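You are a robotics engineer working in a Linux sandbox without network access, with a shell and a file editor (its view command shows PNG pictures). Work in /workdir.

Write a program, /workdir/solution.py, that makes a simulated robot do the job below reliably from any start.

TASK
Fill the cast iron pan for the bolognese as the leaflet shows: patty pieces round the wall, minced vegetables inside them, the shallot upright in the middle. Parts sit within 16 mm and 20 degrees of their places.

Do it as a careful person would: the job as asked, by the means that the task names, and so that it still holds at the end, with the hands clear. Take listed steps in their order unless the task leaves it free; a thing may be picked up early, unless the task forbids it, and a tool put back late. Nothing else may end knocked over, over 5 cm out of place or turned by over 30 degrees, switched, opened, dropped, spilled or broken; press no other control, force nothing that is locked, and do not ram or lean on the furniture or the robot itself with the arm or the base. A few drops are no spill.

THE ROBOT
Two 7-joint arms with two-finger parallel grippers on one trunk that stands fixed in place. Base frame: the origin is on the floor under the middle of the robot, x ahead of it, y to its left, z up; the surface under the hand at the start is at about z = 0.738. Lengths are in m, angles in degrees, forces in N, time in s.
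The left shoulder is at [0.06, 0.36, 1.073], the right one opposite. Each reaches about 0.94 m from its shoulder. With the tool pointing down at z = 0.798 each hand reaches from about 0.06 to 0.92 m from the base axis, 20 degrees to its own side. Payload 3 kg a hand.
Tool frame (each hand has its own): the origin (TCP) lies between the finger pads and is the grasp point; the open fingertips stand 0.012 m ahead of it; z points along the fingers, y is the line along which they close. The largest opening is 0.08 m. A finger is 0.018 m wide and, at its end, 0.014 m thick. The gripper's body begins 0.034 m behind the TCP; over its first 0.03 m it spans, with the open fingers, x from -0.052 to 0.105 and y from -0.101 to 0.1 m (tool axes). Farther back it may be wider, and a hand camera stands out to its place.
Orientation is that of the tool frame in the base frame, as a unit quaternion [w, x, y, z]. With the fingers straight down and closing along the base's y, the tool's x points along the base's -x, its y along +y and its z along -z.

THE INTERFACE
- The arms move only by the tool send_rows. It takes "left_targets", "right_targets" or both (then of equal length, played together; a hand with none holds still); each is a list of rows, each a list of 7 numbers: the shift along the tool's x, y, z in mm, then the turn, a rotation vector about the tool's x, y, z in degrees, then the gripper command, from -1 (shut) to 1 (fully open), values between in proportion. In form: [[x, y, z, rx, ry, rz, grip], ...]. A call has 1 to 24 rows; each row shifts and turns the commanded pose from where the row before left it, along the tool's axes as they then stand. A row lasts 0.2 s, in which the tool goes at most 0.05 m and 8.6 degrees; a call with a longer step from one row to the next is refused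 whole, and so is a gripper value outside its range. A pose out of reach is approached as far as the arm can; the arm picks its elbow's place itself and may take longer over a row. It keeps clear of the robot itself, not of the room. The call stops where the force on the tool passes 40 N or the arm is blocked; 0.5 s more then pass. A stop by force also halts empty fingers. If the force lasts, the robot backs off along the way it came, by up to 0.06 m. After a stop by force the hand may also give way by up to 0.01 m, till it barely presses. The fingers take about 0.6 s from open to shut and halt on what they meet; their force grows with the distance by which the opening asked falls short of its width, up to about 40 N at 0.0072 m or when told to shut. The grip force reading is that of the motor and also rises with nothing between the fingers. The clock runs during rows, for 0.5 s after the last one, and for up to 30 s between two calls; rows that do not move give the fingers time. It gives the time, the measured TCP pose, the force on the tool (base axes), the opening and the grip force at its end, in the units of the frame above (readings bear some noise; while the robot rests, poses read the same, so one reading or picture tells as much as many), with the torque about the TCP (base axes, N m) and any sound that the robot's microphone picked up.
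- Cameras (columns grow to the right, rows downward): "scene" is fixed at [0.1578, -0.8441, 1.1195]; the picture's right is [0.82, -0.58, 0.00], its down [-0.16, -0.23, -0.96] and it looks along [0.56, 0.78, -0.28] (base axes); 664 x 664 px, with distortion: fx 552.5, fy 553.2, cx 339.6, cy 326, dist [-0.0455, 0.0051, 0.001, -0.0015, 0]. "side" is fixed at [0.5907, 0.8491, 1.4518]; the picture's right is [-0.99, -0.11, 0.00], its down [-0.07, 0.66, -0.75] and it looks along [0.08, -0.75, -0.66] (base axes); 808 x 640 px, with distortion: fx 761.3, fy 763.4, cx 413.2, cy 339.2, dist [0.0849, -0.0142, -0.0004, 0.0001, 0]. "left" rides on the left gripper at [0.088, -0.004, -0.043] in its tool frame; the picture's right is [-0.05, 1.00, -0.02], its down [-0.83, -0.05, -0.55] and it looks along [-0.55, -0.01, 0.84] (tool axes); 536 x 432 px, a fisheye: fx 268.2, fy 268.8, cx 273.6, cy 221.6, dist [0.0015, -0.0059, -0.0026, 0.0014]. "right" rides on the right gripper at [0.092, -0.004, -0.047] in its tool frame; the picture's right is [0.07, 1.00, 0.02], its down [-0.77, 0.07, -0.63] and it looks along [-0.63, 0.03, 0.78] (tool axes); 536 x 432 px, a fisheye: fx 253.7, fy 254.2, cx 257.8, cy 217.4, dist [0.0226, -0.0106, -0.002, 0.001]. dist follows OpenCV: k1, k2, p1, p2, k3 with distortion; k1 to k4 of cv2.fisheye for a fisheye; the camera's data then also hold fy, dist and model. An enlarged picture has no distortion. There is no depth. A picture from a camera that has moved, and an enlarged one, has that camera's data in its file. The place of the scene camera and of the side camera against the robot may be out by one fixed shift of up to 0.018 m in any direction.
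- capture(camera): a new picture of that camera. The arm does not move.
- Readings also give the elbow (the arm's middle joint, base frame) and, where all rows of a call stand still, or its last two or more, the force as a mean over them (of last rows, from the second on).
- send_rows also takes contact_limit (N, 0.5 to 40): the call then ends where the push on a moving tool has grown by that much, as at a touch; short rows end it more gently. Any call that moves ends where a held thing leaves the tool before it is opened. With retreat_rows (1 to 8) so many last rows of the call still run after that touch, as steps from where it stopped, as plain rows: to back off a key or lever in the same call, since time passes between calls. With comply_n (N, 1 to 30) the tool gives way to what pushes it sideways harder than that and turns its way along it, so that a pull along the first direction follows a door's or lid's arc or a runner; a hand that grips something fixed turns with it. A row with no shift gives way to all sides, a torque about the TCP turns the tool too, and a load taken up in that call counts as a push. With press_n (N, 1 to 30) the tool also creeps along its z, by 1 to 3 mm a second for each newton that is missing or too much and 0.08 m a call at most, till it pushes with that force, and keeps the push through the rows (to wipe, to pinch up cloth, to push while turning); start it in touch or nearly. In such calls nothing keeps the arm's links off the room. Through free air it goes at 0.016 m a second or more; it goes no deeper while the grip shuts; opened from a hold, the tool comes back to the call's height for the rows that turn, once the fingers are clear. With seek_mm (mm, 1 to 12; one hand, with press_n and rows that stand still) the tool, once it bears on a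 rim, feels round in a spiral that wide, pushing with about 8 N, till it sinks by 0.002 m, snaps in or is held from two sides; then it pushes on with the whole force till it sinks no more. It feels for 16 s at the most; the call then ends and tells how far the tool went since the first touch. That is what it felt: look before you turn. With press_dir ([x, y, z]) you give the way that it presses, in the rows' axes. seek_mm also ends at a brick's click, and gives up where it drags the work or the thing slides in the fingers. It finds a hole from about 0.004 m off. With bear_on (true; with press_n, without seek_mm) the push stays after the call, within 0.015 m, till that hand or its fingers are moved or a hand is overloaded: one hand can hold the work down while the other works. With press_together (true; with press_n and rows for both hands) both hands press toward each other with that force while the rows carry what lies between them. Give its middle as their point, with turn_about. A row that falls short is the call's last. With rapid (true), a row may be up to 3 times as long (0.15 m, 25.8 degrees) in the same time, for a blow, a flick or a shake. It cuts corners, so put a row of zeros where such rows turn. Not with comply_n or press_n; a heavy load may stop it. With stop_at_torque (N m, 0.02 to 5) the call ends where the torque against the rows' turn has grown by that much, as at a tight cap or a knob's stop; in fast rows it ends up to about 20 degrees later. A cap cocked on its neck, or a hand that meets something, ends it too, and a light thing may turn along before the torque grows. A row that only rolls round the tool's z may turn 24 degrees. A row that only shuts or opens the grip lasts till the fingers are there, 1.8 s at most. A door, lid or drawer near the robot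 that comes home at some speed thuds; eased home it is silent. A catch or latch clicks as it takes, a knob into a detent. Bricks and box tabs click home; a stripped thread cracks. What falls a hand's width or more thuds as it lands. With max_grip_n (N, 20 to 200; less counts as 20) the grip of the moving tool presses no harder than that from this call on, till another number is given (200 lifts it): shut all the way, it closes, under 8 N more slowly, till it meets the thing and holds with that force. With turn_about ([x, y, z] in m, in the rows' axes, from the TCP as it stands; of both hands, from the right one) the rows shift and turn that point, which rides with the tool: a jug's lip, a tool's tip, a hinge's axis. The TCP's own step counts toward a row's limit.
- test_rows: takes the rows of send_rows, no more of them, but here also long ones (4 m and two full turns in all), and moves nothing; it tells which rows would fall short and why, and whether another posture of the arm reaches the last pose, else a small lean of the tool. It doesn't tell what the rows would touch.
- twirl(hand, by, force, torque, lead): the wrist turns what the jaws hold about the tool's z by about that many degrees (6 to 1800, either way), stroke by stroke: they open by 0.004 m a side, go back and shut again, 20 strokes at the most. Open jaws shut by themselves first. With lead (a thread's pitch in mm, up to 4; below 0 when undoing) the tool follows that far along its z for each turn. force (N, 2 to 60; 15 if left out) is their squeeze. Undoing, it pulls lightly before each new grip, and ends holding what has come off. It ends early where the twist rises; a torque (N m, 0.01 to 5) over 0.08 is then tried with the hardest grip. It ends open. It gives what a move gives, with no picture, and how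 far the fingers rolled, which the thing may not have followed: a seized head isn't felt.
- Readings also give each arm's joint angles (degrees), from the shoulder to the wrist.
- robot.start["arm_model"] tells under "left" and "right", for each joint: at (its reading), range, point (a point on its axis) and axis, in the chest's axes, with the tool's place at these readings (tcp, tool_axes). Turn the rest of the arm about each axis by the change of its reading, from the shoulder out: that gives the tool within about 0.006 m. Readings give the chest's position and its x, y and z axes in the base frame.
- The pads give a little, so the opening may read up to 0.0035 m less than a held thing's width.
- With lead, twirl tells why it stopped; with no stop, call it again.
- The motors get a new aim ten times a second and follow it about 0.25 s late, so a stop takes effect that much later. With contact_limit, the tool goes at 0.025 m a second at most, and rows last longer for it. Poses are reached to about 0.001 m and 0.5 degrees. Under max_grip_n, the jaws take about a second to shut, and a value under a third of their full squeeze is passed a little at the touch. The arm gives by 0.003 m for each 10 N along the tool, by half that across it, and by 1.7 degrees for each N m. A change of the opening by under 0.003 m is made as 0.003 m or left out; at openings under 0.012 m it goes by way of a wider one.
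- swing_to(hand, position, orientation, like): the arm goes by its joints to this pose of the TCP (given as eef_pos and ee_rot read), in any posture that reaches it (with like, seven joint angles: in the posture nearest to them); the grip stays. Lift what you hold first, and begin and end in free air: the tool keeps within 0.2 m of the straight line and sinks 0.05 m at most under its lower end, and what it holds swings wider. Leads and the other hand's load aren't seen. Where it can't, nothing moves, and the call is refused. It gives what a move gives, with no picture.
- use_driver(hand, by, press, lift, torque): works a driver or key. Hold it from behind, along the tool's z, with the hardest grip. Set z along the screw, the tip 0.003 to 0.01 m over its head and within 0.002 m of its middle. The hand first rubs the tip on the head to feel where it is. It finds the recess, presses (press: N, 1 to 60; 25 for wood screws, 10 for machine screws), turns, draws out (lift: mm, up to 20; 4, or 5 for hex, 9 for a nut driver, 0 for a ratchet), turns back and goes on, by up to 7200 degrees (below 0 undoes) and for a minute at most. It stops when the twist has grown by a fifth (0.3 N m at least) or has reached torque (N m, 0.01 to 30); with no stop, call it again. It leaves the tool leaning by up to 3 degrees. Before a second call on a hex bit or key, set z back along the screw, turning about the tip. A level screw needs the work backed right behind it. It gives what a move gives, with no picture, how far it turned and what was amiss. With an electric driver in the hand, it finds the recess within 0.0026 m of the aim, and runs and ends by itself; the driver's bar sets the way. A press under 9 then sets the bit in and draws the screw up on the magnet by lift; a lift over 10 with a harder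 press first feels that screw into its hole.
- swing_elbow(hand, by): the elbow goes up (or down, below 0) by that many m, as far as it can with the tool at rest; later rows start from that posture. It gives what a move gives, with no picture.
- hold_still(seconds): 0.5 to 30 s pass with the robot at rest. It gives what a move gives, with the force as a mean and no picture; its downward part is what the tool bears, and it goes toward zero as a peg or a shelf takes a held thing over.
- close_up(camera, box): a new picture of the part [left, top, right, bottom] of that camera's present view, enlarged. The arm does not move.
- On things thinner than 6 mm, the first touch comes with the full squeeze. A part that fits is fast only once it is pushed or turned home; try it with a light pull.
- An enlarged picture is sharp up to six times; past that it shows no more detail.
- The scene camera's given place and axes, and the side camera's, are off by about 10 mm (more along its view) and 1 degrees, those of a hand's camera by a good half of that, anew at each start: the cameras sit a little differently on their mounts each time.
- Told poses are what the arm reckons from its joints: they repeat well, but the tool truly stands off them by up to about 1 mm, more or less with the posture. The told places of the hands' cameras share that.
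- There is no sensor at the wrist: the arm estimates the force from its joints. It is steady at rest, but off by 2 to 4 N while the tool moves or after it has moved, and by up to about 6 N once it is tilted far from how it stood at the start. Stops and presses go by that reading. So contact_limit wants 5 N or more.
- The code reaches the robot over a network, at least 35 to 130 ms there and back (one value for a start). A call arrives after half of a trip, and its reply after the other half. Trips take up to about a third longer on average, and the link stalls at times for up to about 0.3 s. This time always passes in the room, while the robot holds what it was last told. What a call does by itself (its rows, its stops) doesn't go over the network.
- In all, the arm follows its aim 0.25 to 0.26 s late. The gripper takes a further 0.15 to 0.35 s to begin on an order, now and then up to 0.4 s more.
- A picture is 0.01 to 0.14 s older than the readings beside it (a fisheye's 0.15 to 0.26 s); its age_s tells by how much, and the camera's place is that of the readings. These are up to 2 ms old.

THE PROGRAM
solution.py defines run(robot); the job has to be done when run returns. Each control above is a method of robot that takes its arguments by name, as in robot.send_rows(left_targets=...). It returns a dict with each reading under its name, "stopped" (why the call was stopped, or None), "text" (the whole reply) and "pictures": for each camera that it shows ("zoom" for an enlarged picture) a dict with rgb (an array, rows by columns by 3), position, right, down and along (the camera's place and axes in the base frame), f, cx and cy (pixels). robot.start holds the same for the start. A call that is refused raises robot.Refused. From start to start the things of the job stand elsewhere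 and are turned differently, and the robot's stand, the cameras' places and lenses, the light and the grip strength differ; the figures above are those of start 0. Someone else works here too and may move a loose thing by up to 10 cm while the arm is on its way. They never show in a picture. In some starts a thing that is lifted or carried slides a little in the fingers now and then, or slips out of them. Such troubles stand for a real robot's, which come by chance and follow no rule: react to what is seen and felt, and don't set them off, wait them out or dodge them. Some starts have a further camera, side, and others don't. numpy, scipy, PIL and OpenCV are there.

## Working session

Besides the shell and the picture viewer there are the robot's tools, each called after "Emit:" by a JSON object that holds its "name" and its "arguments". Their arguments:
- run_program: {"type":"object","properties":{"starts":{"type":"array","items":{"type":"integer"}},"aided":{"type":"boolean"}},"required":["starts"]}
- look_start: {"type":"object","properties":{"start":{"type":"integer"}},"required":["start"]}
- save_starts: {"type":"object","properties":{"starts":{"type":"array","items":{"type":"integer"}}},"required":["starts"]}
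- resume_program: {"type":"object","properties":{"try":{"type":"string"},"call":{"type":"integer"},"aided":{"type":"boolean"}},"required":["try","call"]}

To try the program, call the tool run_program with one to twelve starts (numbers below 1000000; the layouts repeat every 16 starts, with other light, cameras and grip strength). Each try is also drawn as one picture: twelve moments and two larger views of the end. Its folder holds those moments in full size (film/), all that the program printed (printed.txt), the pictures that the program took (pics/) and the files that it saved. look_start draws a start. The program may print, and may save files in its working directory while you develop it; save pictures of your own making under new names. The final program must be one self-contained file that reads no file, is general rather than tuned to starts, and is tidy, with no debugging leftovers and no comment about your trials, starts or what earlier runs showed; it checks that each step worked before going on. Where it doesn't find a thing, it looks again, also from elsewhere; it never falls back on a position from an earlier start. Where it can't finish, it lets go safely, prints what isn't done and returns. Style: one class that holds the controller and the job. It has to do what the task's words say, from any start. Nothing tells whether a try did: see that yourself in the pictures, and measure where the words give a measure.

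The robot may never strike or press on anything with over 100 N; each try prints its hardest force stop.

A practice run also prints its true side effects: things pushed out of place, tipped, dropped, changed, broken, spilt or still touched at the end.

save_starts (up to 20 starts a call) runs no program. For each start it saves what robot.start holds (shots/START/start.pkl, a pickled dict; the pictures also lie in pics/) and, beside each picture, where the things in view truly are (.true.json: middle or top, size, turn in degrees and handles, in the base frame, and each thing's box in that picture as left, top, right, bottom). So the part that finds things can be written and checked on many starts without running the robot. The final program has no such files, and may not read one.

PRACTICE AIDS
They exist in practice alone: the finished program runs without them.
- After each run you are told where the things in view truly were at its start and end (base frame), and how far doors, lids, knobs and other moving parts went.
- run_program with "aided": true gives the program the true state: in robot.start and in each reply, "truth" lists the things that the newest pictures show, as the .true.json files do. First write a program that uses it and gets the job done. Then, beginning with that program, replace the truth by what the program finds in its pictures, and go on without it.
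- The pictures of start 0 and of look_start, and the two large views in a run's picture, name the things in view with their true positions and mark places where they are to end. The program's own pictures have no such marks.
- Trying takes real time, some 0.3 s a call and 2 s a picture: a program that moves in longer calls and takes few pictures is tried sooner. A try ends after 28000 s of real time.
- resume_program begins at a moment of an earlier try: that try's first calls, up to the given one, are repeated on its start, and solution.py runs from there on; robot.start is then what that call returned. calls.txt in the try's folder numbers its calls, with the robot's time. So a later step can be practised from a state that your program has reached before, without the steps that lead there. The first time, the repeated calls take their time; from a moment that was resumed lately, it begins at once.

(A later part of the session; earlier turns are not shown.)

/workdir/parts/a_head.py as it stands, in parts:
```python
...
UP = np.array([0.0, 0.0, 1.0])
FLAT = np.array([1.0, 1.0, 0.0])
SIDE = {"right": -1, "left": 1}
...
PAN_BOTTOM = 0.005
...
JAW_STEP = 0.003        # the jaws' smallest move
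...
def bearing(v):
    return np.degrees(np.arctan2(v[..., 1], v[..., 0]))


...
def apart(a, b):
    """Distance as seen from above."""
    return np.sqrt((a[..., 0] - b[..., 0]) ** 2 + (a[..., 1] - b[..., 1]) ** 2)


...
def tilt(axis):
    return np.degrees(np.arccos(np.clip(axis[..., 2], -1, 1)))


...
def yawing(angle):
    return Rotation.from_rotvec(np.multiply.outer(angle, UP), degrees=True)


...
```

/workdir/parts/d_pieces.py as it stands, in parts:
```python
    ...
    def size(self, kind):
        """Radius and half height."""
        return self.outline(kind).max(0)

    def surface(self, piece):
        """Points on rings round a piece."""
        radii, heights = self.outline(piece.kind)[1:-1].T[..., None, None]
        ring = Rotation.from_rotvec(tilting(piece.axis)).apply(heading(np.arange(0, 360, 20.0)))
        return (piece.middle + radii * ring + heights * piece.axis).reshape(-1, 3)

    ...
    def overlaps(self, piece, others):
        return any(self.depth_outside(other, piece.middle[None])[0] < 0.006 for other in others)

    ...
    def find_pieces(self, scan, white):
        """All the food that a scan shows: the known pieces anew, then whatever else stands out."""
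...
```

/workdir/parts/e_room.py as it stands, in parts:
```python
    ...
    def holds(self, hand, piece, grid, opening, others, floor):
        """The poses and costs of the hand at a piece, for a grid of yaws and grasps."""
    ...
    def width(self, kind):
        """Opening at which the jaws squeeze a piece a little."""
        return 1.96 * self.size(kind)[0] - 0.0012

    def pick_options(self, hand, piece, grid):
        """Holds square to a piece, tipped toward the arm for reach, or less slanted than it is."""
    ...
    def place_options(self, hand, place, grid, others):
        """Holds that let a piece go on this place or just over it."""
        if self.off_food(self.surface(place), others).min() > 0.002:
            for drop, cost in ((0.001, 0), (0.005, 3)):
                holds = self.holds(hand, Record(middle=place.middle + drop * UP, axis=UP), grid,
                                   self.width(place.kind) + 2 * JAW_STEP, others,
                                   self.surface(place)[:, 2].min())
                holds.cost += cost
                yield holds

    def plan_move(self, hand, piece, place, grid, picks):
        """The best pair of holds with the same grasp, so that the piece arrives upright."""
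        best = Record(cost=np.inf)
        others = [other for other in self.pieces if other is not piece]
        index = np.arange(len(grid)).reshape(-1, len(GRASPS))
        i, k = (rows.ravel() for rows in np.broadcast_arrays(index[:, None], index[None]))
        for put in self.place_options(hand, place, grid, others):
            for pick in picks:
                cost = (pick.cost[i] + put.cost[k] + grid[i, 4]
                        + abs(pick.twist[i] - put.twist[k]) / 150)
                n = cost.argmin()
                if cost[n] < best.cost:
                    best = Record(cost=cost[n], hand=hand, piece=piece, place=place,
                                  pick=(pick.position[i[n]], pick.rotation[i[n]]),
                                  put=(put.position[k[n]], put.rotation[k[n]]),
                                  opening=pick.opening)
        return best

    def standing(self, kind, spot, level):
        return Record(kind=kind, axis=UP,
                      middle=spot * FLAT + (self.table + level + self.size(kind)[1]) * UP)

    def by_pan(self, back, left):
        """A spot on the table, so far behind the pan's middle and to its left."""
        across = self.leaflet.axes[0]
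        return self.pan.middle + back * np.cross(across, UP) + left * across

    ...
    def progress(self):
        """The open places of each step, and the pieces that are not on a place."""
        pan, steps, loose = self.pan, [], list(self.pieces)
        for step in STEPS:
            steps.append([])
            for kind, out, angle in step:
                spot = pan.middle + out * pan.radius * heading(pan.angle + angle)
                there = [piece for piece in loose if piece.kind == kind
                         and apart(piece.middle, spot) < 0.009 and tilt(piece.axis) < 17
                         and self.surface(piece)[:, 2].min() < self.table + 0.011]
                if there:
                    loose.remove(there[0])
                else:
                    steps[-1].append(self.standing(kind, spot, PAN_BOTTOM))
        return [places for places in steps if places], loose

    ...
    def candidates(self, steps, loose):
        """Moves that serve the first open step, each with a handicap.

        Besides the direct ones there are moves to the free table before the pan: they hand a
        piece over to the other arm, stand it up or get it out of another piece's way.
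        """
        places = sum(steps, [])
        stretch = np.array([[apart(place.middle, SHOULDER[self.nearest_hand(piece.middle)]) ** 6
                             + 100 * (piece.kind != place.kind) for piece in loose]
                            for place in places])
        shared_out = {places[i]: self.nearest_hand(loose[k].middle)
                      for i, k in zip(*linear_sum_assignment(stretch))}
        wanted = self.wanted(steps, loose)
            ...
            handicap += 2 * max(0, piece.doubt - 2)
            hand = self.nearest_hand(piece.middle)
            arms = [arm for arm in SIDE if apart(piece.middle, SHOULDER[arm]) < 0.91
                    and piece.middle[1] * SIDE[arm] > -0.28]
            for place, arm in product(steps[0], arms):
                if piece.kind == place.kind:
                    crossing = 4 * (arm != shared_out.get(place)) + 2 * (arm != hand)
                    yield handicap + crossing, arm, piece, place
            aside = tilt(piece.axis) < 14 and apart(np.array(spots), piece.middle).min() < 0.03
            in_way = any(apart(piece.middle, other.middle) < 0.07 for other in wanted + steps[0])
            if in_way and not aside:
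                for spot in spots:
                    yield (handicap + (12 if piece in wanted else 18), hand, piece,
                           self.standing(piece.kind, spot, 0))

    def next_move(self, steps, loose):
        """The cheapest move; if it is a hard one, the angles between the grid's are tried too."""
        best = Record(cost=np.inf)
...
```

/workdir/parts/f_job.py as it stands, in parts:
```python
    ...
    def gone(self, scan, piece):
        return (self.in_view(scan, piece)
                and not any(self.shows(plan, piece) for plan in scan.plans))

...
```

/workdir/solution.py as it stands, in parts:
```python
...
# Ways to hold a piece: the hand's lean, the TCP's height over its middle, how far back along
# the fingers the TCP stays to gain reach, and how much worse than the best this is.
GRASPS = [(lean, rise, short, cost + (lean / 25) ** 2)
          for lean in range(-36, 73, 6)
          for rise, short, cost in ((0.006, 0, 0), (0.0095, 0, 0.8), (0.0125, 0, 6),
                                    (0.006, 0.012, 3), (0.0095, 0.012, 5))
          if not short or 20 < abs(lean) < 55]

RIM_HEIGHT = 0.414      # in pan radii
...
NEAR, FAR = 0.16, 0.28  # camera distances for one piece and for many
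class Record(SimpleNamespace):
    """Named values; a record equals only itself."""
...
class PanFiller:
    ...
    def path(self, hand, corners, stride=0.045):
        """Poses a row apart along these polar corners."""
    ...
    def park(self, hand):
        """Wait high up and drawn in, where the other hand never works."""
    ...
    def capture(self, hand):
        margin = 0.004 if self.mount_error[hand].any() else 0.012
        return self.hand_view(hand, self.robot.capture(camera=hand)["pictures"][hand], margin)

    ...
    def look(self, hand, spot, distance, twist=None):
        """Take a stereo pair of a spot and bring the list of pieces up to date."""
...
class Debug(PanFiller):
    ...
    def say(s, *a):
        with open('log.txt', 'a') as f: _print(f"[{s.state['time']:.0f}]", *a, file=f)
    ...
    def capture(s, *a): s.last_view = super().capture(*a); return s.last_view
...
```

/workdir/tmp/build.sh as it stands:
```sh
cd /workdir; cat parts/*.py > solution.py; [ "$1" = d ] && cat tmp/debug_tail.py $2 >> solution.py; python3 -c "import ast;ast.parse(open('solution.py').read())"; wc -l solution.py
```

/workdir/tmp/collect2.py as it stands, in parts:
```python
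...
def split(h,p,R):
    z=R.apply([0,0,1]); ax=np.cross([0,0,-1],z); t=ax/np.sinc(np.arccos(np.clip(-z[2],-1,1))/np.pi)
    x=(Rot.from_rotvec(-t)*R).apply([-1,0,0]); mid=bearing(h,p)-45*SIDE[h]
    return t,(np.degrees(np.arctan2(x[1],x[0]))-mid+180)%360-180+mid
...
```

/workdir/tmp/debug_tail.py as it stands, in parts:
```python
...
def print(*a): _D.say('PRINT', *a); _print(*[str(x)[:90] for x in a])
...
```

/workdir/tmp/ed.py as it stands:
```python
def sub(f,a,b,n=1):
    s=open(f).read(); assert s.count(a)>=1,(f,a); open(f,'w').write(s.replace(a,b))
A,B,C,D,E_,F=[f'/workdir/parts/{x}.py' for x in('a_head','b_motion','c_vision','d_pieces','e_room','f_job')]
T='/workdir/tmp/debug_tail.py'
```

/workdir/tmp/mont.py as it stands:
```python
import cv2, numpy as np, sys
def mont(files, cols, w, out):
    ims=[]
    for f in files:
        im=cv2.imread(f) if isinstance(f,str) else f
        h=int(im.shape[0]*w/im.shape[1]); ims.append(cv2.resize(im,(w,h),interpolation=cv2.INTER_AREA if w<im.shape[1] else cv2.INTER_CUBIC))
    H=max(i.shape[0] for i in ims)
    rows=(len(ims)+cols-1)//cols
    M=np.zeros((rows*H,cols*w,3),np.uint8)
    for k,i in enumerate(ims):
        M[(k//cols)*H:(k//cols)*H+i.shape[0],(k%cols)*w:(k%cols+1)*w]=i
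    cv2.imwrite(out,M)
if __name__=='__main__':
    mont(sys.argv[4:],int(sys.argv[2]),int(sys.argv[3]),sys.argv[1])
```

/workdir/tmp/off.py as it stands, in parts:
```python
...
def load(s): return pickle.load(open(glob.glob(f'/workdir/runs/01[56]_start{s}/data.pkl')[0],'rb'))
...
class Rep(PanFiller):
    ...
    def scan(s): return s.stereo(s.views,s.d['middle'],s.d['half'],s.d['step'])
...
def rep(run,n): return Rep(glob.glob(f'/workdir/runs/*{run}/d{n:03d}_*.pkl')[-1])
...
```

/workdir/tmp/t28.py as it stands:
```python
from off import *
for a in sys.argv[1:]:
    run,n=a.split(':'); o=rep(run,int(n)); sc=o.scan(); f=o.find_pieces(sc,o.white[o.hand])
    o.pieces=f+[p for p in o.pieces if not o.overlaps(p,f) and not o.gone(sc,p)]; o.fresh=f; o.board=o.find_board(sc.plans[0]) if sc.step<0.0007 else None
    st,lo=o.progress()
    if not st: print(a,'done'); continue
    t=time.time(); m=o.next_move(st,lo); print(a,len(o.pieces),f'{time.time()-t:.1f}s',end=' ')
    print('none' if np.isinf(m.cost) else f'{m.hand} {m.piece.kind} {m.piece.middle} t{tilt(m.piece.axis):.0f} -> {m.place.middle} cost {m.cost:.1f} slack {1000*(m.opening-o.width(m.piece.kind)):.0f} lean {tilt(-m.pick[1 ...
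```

```bash
cd /workdir/tmp; export OMP_NUM_THREADS=1 OPENBLAS_NUM_THREADS=1; cat > t50.py <<'E'
from off import *
import off
for n in (87,92):
    o=rep('275',n); sc=o.scan(); f=o.find_pieces(sc,o.white[o.hand]); o.pieces=f+[p for p in o.pieces if not o.overlaps(p,f) and not o.gone(sc,p)]
    p=[p for p in f if p.kind=='shallot'][0]; oth=[q for q in o.pieces if q is not p]
    for rise,short in ((0.006,0),(0,0.008),(0,0.013),(0,0.016),(0,0.019),(0.004,0.019),(0.004,0.022)):
        s=f'{n} {rise} {short}: '
        for lean in (54,60,66,72,78):
            grid=np.array([(y,lean,rise,short,0) for y in range(0,360,5)]); s+=f' L{lean}'
            for h in SIDE:
                a=min(k.cost.min() for k in o.pick_options(h,p,grid)); b=min([k.cost.min() for l in (0,0.075,-0.075) for k in o.place_options(h,o.standing('shallot',o.by_pan(-o.pan.radius-0.07,l),0),grid,oth)])
                s+=f' {h[0]}{a:.0f}/{b:.0f}'.replace('inf','-')
        print(s)
E
python3 t50.py
```

```text
87 0.006 0:  L54 r-/0 l-/0 L60 r-/0 l-/0 L66 r-/2 l-/2 L72 r-/- l-/- L78 r-/- l-/-
87 0 0.008:  L54 r-/0 l-/0 L60 r-/0 l-/0 L66 r-/- l-/- L72 r-/- l-/- L78 r-/- l-/-
87 0 0.013:  L54 r-/0 l-/0 L60 r-/0 l-/0 L66 r-/- l-/- L72 r17/- l18/- L78 r16/- l19/-
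87 0 0.016:  L54 r-/0 l-/0 L60 r-/0 l24/0 L66 r-/- l-/- L72 r-/- l-/- L78 r23/- l-/-
87 0 0.019:  L54 r-/0 l-/0 L60 r-/0 l15/0 L66 r14/- l19/- L72 r6/- l-/- L78 r5/- l-/-
87 0.004 0.019:  L54 r-/0 l-/0 L60 r-/0 l-/0 L66 r14/3 l12/3 L72 r7/- l21/- L78 r5/- l28/-
87 0.004 0.022:  L54 r-/0 l-/0 L60 r-/0 l14/0 L66 r11/3 l9/3 L72 r3/- l12/- L78 r2/- l14/-
92 0.006 0:  L54 r-/0 l-/0 L60 r-/0 l-/0 L66 r-/2 l-/2 L72 r-/- l-/- L78 r-/- l-/-
92 0 0.008:  L54 r-/0 l-/0 L60 r-/0 l-/0 L66 r-/- l-/- L72 r-/- l-/- L78 r19/- l-/-
92 0 0.013:  L54 r-/0 l-/0 L60 r-/0 l-/0 L66 r15/- l-/- L72 r14/- l-/- L78 r13/- l-/-
92 0 0.016:  L54 r-/0 l-/0 L60 r-/0 l-/0 L66 r6/- l-/- L72 r8/- l-/- L78 r6/- l-/-
92 0 0.019:  L54 r-/0 l-/0 L60 r6/0 l-/0 L66 r5/- l-/- L72 r4/- l-/- L78 r2/- l-/-
92 0.004 0.019:  L54 r-/0 l-/0 L60 r7/0 l-/0 L66 r5/3 l-/3 L72 r3/- l-/- L78 r1/- l-/-
92 0.004 0.022:  L54 r-/0 l-/0 L60 r3/0 l-/0 L66 r1/3 l-/3 L72 r0/- l-/- L78 r0/- l-/-
```

```bash
cd /workdir/tmp; export OMP_NUM_THREADS=1 OPENBLAS_NUM_THREADS=1; python3 - <<'E'
from ed import *
sub(A,'''# the fingers the TCP stays to gain reach, and how much worse than the best this is.
GRASPS = [(lean, rise, short, cost + (lean / 25) ** 2)
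          for lean in range(-36, 73, 6)
          for rise, short, cost in ((0.006, 0, 0), (0.0095, 0, 0.8), (0.0125, 0, 6),
                                    (0.006, 0.012, 3), (0.0095, 0.012, 5))
          if not short or 20 < abs(lean) < 55]
''','''# the fingers the TCP stays to gain reach or room, and how much worse than the best this is.
LEANS, REACHING = range(-36, 67, 6), (-36, -30, -24, *range(24, 55, 6))
GRASPS = [(lean, rise, short, cost + (lean / 25) ** 2)
          for leans, rise, short, cost in (
              (LEANS, 0.006, 0, 0), (LEANS, 0.0095, 0, 0.8), (LEANS, 0.0125, 0, 6),
              (REACHING, 0.006, 0.012, 3), (REACHING, 0.0095, 0.012, 5),
              ((60, 66), 0.006, 0.02, 8))
          for lean in leans]
''')
E
python3 t28.py 275:87 275:92
cat > mkres.py <<'E'
# mkres.py run n : build solution.py that resumes with the state of dump n; prints the call number
import sys,glob,pickle,base64,re,os,numpy as np
d=sorted(glob.glob(f'/workdir/runs/*{sys.argv[1]}'))[-1]; D=pickle.load(open(glob.glob(f'{d}/d{int(sys.argv[2]):03d}_*.pkl')[0],'rb'))
sys.path.insert(0,'/workdir/tmp')
st=D['state']; t=st['time']; calls=[l.split() for l in open(d+'/calls.txt')]; call=max(int(c[0]) for c in calls if c[0].isdigit() and float(c[1])<=t+0.06)
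blob=dict({k:D[k] for k in('pan','leaflet','table','white','pieces')},hand=D['hand'],cams={})
for f in sorted(glob.glob(d+'/d*_pan.pkl')):
    P=pickle.load(open(f,'rb')); h=P['hand']; blob['cams'][h]=(P['view']['eye'],P['view']['axes'],P['state'][h+'_eef_pos'],P['state'][h+'_ee_rot'])
open('/workdir/tmp/res_tail.py','w').write(f'''

import base64
def run(robot):
    global _D
    b = pickle.loads(base64.b64decode({base64.b64encode(pickle.dumps(blob))!r}))
    robot.start['pictures'] = {{h: robot.capture(camera=h)['pictures'][h] for h in SIDE}}
    s = _D = Debug(robot); s.pan = Record(**b['pan']); s.leaflet = Record(**b['leaflet']); s.table = b['table']; s.white = b['white']; s.pieces = [Record(**p) for p in b['pieces']]
    for h, (eye, axes, p, q) in b['cams'].items():
        r = Rotation.from_quat([*q[1:], q[0]]).inv(); c = s.camera[h]; s.parked[h] = h != b['hand']
        s.mount_error[h] = np.r_[c.axes @ (r.apply(eye - p) - c.eye), Rotation.from_matrix(r.apply(axes) @ c.axes.T).as_rotvec()]
    s.say('MOUNT', s.mount_error)
{os.environ.get("PRE","")}
    s.run()
    s.look('right', s.pan.middle, FAR); s.park('right')
''')
os.system('sh /workdir/tmp/build.sh d /workdir/tmp/res_tail.py'); print(d.split('/')[-1],call,t)
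E
python3 mkres.py 275 92
```

```text
275:87 17 5.0s right shallot [ 0.72 -0.15  0.76] t80 -> [ 0.52 -0.1   0.76] cost 39.5 slack 12 lean 11/69 off [-2.87  0.56 19.39]
275:92 17 5.1s right shallot [ 0.74 -0.15  0.76] t80 -> [ 0.52 -0.1   0.76] cost 29.6 slack 12 lean 17/63 off [ 0.81 -2.63 18.6 ]
1455 solution.py
020_start275 827 1324.4
```

Emit:
{"name": "resume_program", "arguments": {"try": "020_start275", "call": 827}}

```text
start 275: the program ran to its end; ended at 2422 s after 757 calls; force stops 0; side effects: none; picture: runs/021_start275/film.png
truly, at the start (base frame, m): cast iron pan middle [0.739, -0.146, 0.761], turned -72.0 degrees; patty piece middle [0.632, -0.492, 0.754], turned 66.0 degrees; patty piece middle [0.524, 0.265, 0.754], turned 94.0 degrees; patty piece middle [0.711, -0.587, 0.754], turned -117.0 degrees; patty piece middle [0.556, 0.127, 0.754], turned 108.0 degrees; patty piece middle [0.905, -0.491, 0.754], turned 128.0 degrees; patty piece middle [0.55, 0.022, 0.749], turned -157.0 degrees; patty piece middle [0.718, -0.501, 0.754], turned -160.0 degrees; patty piece middle [0.668, 0.27, 0.754], turned -86.0 degrees; patty piece middle [0.637, -0.446, 0.754], turned -112.0 degrees; patty piece middle [0.664, 0.089, 0.754], turned -55.0 degrees; minced carrot portion middle [0.786, 0.214, 0.753], turned 33.0 degrees; minced celery portion middle [0.844, -0.461, 0.753], turned 28.0 degrees; minced onion portion middle [0.738, -0.35, 0.748], turned -93.0 degrees; minced carrot portion middle [0.718, 0.271, 0.753], turned -180.0 degrees; minced celery portion middle [0.793, -0.539, 0.753], turned 21.0 degrees
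truly, at the end (base frame, m): cast iron pan middle [0.739, -0.146, 0.761], turned -72.0 degrees; patty piece middle [0.771, -0.24, 0.749], turned 85.0 degrees; patty piece middle [0.821, -0.205, 0.749], turned 55.0 degrees; patty piece middle [0.768, -0.054, 0.749], turned -77.0 degrees; patty piece middle [0.705, -0.047, 0.749], turned -161.0 degrees; patty piece middle [0.824, -0.087, 0.749], turned 177.0 degrees; patty piece middle [0.708, -0.239, 0.749], turned -178.0 degrees; patty piece middle [0.659, -0.206, 0.749], turned -140.0 degrees; patty piece middle [0.658, -0.089, 0.749], turned -115.0 degrees; patty piece middle [0.841, -0.144, 0.749], turned -13.0 degrees; patty piece middle [0.639, -0.147, 0.749], turned -75.0 degrees; minced carrot portion middle [0.725, -0.104, 0.748], turned -7.0 degrees; minced celery portion middle [0.783, -0.154, 0.748], turned 48.0 degrees; minced onion portion middle [0.707, -0.183, 0.748], turned -5.0 degrees; minced carrot portion middle [0.753, -0.192, 0.748], turned 150.0 degrees; minced celery portion middle [0.689, -0.135, 0.748], turned 57.0 degrees
Trying again: the shallot slipped from the fingers
Trying again: the shallot slipped from the fingers
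Trying again: the shallot slipped from the fingers
Trying again: the shallot slipped from the fingers
Trying again: the shallot slipped from the fingers
Trying again: the shallot slipped from the fingers
Trying again: the shallot slipped from the fingers
Trying again: the fingers did not feel the shallot
Trying again: the fingers did not feel the shallot
Trying again: the shallot slipped from the fingers
Trying again: the shallot slipped from the fingers
Trying again: the shallot slipped from the fingers
Not done: the pan still lacks 1 shallot
```

```bash
cd /workdir; grep -v 'LOOK' runs/021_start275/log.txt | sed 's/the force on the tool.*got//; s/the commanded pose is now the measured one//' | cut -c1-170 | head -24; grep -o 'sh([^)]*)' runs/021_start275/log.txt | head -12 | tr '\n' ' '; grep ELBOW runs/021_start275/log.txt | cut -c1-150 | head
```

```text
[1324] MOUNT {'right': array([ 0.006,  0.005, -0.004, -0.004,  0.002,  0.003]), 'left': array([ 0.006, -0.003,  0.005,  0.008, -0.004, -0.006])}
[1336] TAKE right shallot [ 0.741 -0.154  0.756] t80 -> [ 0.52  -0.101  0.756] cost 35.9 slack 12 lean 14/66 rise 19.0/7.0
[1350] CREEP [ 0.3  0.2 45.6] [0.7 0.6 0.3] 0.2 [3.2, 0.2, 1.0]
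[1373] PINCH 32.2 41.7:0.1 38.7:0.0 35.7:0.1 32.7:0.1 32.7:0.1m 31.5:0.1 31.5:0.1m 30.0:1.5 30.0:1.4m True
[1391] CARRY 30.0:1.3 29.7:0.0 29.7:0.1m 29.7:0.1 29.7:0.1m
[1391] PRINT Trying again: the shallot slipped from the fingers
[1412] TAKE right shallot [ 0.544 -0.118  0.751] t80 -> [ 0.531 -0.176  0.756] cost 32.7 slack 12 lean 11/69 rise 19.4/11.0
[1425] CREEP [ 1.4  1.7 45.9] [-0.4  0.1 -0.5] 0.2 [2.9, 0.5, 1.1]
[1469] PINCH 32.2 40.8:0.1 37.8:0.1 34.8:0.1 31.8:0.1 31.8:0.1m 30.0:0.0 30.0:0.1m 29.1:0.1 29.1:0.1m 28.2:0.5 28.2:0.5m 27.3:0.9 27.3:0.5m 26.7:0.5 26.7:1.4m True
[1488] CARRY 26.4:0.0 26.4:0.1m 26.4:0.1 26.4:0.1m 26.4:0.1 26.4:0.1m
[1488] PRINT Trying again: the shallot slipped from the fingers
[1520] TAKE right shallot [ 0.544 -0.118  0.751] t80 -> [ 0.541 -0.25   0.756] cost 33.9 slack 12 lean 11/69 rise 19.4/11.0
[1533] CREEP [-1.4 -1.1 46.1] [ 0.6  0.1 -1. ] 0.3 [2.3, 0.0, 0.8]
[1570] PINCH 32.2 41.1:0.0 38.1:0.0 35.1:0.0 32.1:0.1 32.1:0.1m 30.9:0.1 30.9:0.1m 29.1:0.1 29.1:0.2m 28.2:0.9 28.2:0.8m 27.6:1.2 27.6:0.9m True
[1589] CARRY 27.3:0.0 27.3:0.0m 27.3:0.0 27.3:0.0m 27.3:0.1 27.3:0.1m
[1589] PRINT Trying again: the shallot slipped from the fingers
[1610] TAKE right shallot [ 0.544 -0.117  0.751] t80 -> [ 0.52  -0.101  0.756] cost 35.0 slack 12 lean 11/69 rise 19.4/11.0
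[1624] CREEP [-0.6 -1.1 46.1] [-0.6 -0.3 -0.2] 0.3 [1.2, 1.3, 0.0]
[1661] PINCH 32.2 41.7:0.0 38.7:0.0 35.7:0.1 32.7:0.1 32.7:0.1m 31.5:0.0 31.5:0.0m 29.7:0.1 29.7:0.1m 28.5:0.1 28.5:0.1m 27.3:2.1 27.3:1.8m True
[1681] CARRY 26.7:0.0 26.7:0.1m 26.7:0.1 26.7:0.1m 26.7:0.1 26.7:0.1m
[1681] PRINT Trying again: the shallot slipped from the fingers
[1701] TAKE right shallot [ 0.543 -0.118  0.751] t80 -> [ 0.52  -0.101  0.756] cost 33.3 slack 12 lean 11/69 rise 19.4/11.0
[1715] CREEP [-0.4 -1.2 45.9] [ 0.9 -0.3 -0.6] 0.2 [2.3, 1.2, -1.0]
[1759] PINCH 32.2 41.1:0.0 38.1:0.1 35.1:0.0 32.1:0.0 32.1:0.0m 30.9:0.0 30.9:0.1m 29.1:0.1 29.1:0.1m 28.2:0.2 28.2:0.4m 27.3:0.1 27.3:0.5m 27.0:2.1 27.0:1.8m True
sh(0.741,-0.154 z-0.1 t80 D1.8) sh(0.544,-0.118 z-2.7 t80 D1.7) sh(0.544,-0.118 z-5.1 t80 D1.5) sh(0.544,-0.118 z4.5 t80 D1.8) sh(0.544,-0.118 z-5.1 t80 D1.5) sh(0.544,-0.118 z5.0 t80 D2.2) sh(0.544,-0.117 z-5.1 t80 D1.6) sh(0.542,-0.117 z-5.1 t80 D2.1) sh(0.543,-0.118 z-4.8 t80 D1.6) sh(0.543,-0.117 z-1.3 t80 D1.9) sh(0.543,-0.117 z-5.1 t80 D1.5) sh(0.544,-0.116 z-1.7 t80 D1.8) [2403] ELBOW right [-29.  36.  52. 125. -28.  40. -98.] [   9.   23.   16.  126.    8.   36. -122.] None [0.2 0.1 0.4] 0.0
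```

```bash
cd /workdir/tmp; export OMP_NUM_THREADS=1 OPENBLAS_NUM_THREADS=1; python3 - <<'E'
from ed import *
sub(A,'''LEANS, REACHING = range(-36, 67, 6), (-36, -30, -24, *range(24, 55, 6))''','''LEANS, REACHING = range(-36, 67, 6), (-36, -30, -24, *range(24, 79, 6))''')
sub(A,"((60, 66), 0.006, 0.02, 8))","((72, 78), 0.002, 0.016, 8), ((72, 78), 0.002, 0.019, 16))")
sub(E_,'''holds = self.holds(hand, Record(middle=place.middle + drop * UP, axis=UP), grid,
                                   self.width(place.kind) + 2 * JAW_STEP, others,''','''holds = self.holds(hand, Record(middle=place.middle + drop * UP, axis=place.axis),
                                   grid, self.width(place.kind) + 2 * JAW_STEP, others,''')
sub(E_,'"""The best pair of holds with the same grasp, so that the piece arrives upright."""','"""The best pair of holds with the same grasp, so that the piece arrives as it should."""')
sub(E_,'''    def standing(self, kind, spot, level):
        return Record(kind=kind, axis=UP,
                      middle=spot * FLAT + (self.table + level + self.size(kind)[1]) * UP)
''','''    def resting(self, kind, spot, level, axis=UP):
        place = Record(kind=kind, middle=spot * FLAT, axis=axis)
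        place.middle[2] = self.table + level - self.surface(place)[:, 2].min()
        return place
''')
sub(E_,"self.standing(kind, spot, PAN_BOTTOM)","self.resting(kind, spot, PAN_BOTTOM)")
sub(E_,'''            aside = tilt(piece.axis) < 14 and apart(np.array(spots), piece.middle).min() < 0.03
            in_way = any(apart(piece.middle, other.middle) < 0.07 for other in wanted + steps[0])
            if in_way and not aside:
                for spot in spots:
                    yield (handicap + (12 if piece in wanted else 18), hand, piece,
                           self.standing(piece.kind, spot, 0))
''','''            aside = tilt(piece.axis) < 14 and apart(np.array(spots), piece.middle).min() < 0.03
            in_way = any(apart(piece.middle, other.middle) < 0.07 for other in wanted + steps[0])
            axes = [(UP, 12 if piece in wanted else 18)]
            if tilt(piece.axis) > 60:
                axes.append((yawing(180 - bearing(piece.axis)).apply(piece.axis), 35))
            if in_way and not aside:
                for spot, (axis, more) in product(spots, axes):
                    yield handicap + more, hand, piece, self.resting(piece.kind, spot, 0, axis)
''')
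sub(E_,"piece over to the other arm, stand it up or get it out of another piece's way.","piece over to the other arm, get it out of another piece's way, stand it up, or lay it\n        where it can be stood up.")
E
sed -i 's/o.standing/o.resting/' t*.py; python3 t28.py 020_start275:87 020_start275:92 021_start275:5; python3 mkres.py 020_start275 92
```

```text
020_start275:87 17 7.3s right shallot [ 0.72 -0.15  0.76] t80 -> [ 0.54 -0.25  0.75] cost 64.9 slack 12 lean 6/30 off [ 0.87  1.6  18.37]
020_start275:92 17 7.0s right shallot [ 0.74 -0.15  0.76] t80 -> [ 0.54 -0.25  0.75] cost 58.1 slack 12 lean 1/35 off [-0.14  0.82 15.91]
1459 solution.py
020_start275 827 1324.4Traceback (most recent call last):
  File "/workdir/tmp/t28.py", line 3, in <module>
    run,n=a.split(':'); o=rep(run,int(n)); sc=o.scan(); f=o.find_pieces(sc,o.white[o.hand])
                                              ~~~~~~^^
  File "/workdir/tmp/off.py", line 52, in scan
    def scan(s): return s.stereo(s.views,s.d['middle'],s.d['half'],s.d['step'])
                                         ~~~^^^^^^^^^^
KeyError: 'middle'
```

Emit:
{"name": "resume_program", "arguments": {"try": "020_start275", "call": 827}}

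```text
start 275: the program ran to its end; ended at 1467 s after 78 calls; force stops 0; side effects: none; picture: runs/022_start275/film.png
truly, at the start (base frame, m): cast iron pan middle [0.739, -0.146, 0.761], turned -72.0 degrees; patty piece middle [0.632, -0.492, 0.754], turned 66.0 degrees; patty piece middle [0.524, 0.265, 0.754], turned 94.0 degrees; patty piece middle [0.711, -0.587, 0.754], turned -117.0 degrees; patty piece middle [0.556, 0.127, 0.754], turned 108.0 degrees; patty piece middle [0.905, -0.491, 0.754], turned 128.0 degrees; patty piece middle [0.55, 0.022, 0.749], turned -157.0 degrees; patty piece middle [0.718, -0.501, 0.754], turned -160.0 degrees; patty piece middle [0.668, 0.27, 0.754], turned -86.0 degrees; patty piece middle [0.637, -0.446, 0.754], turned -112.0 degrees; patty piece middle [0.664, 0.089, 0.754], turned -55.0 degrees; minced carrot portion middle [0.786, 0.214, 0.753], turned 33.0 degrees; minced celery portion middle [0.844, -0.461, 0.753], turned 28.0 degrees; minced onion portion middle [0.738, -0.35, 0.748], turned -93.0 degrees; minced carrot portion middle [0.718, 0.271, 0.753], turned -180.0 degrees; minced celery portion middle [0.793, -0.539, 0.753], turned 21.0 degrees
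truly, at the end (base frame, m): cast iron pan middle [0.739, -0.146, 0.761], turned -72.0 degrees; patty piece middle [0.771, -0.24, 0.749], turned 85.0 degrees; patty piece middle [0.821, -0.205, 0.749], turned 55.0 degrees; patty piece middle [0.768, -0.054, 0.749], turned -77.0 degrees; patty piece middle [0.705, -0.047, 0.749], turned -161.0 degrees; patty piece middle [0.824, -0.087, 0.749], turned 177.0 degrees; patty piece middle [0.708, -0.239, 0.749], turned -178.0 degrees; patty piece middle [0.659, -0.206, 0.749], turned -140.0 degrees; patty piece middle [0.658, -0.089, 0.749], turned -115.0 degrees; patty piece middle [0.841, -0.144, 0.749], turned -13.0 degrees; patty piece middle [0.639, -0.147, 0.749], turned -75.0 degrees; minced carrot portion middle [0.725, -0.104, 0.748], turned -7.0 degrees; minced celery portion middle [0.783, -0.154, 0.748], turned 48.0 degrees; minced onion portion middle [0.707, -0.184, 0.748], turned -5.0 degrees; minced carrot portion middle [0.753, -0.192, 0.748], turned 151.0 degrees; minced celery portion middle [0.689, -0.135, 0.748], turned 57.0 degrees
The pan is filled.
```

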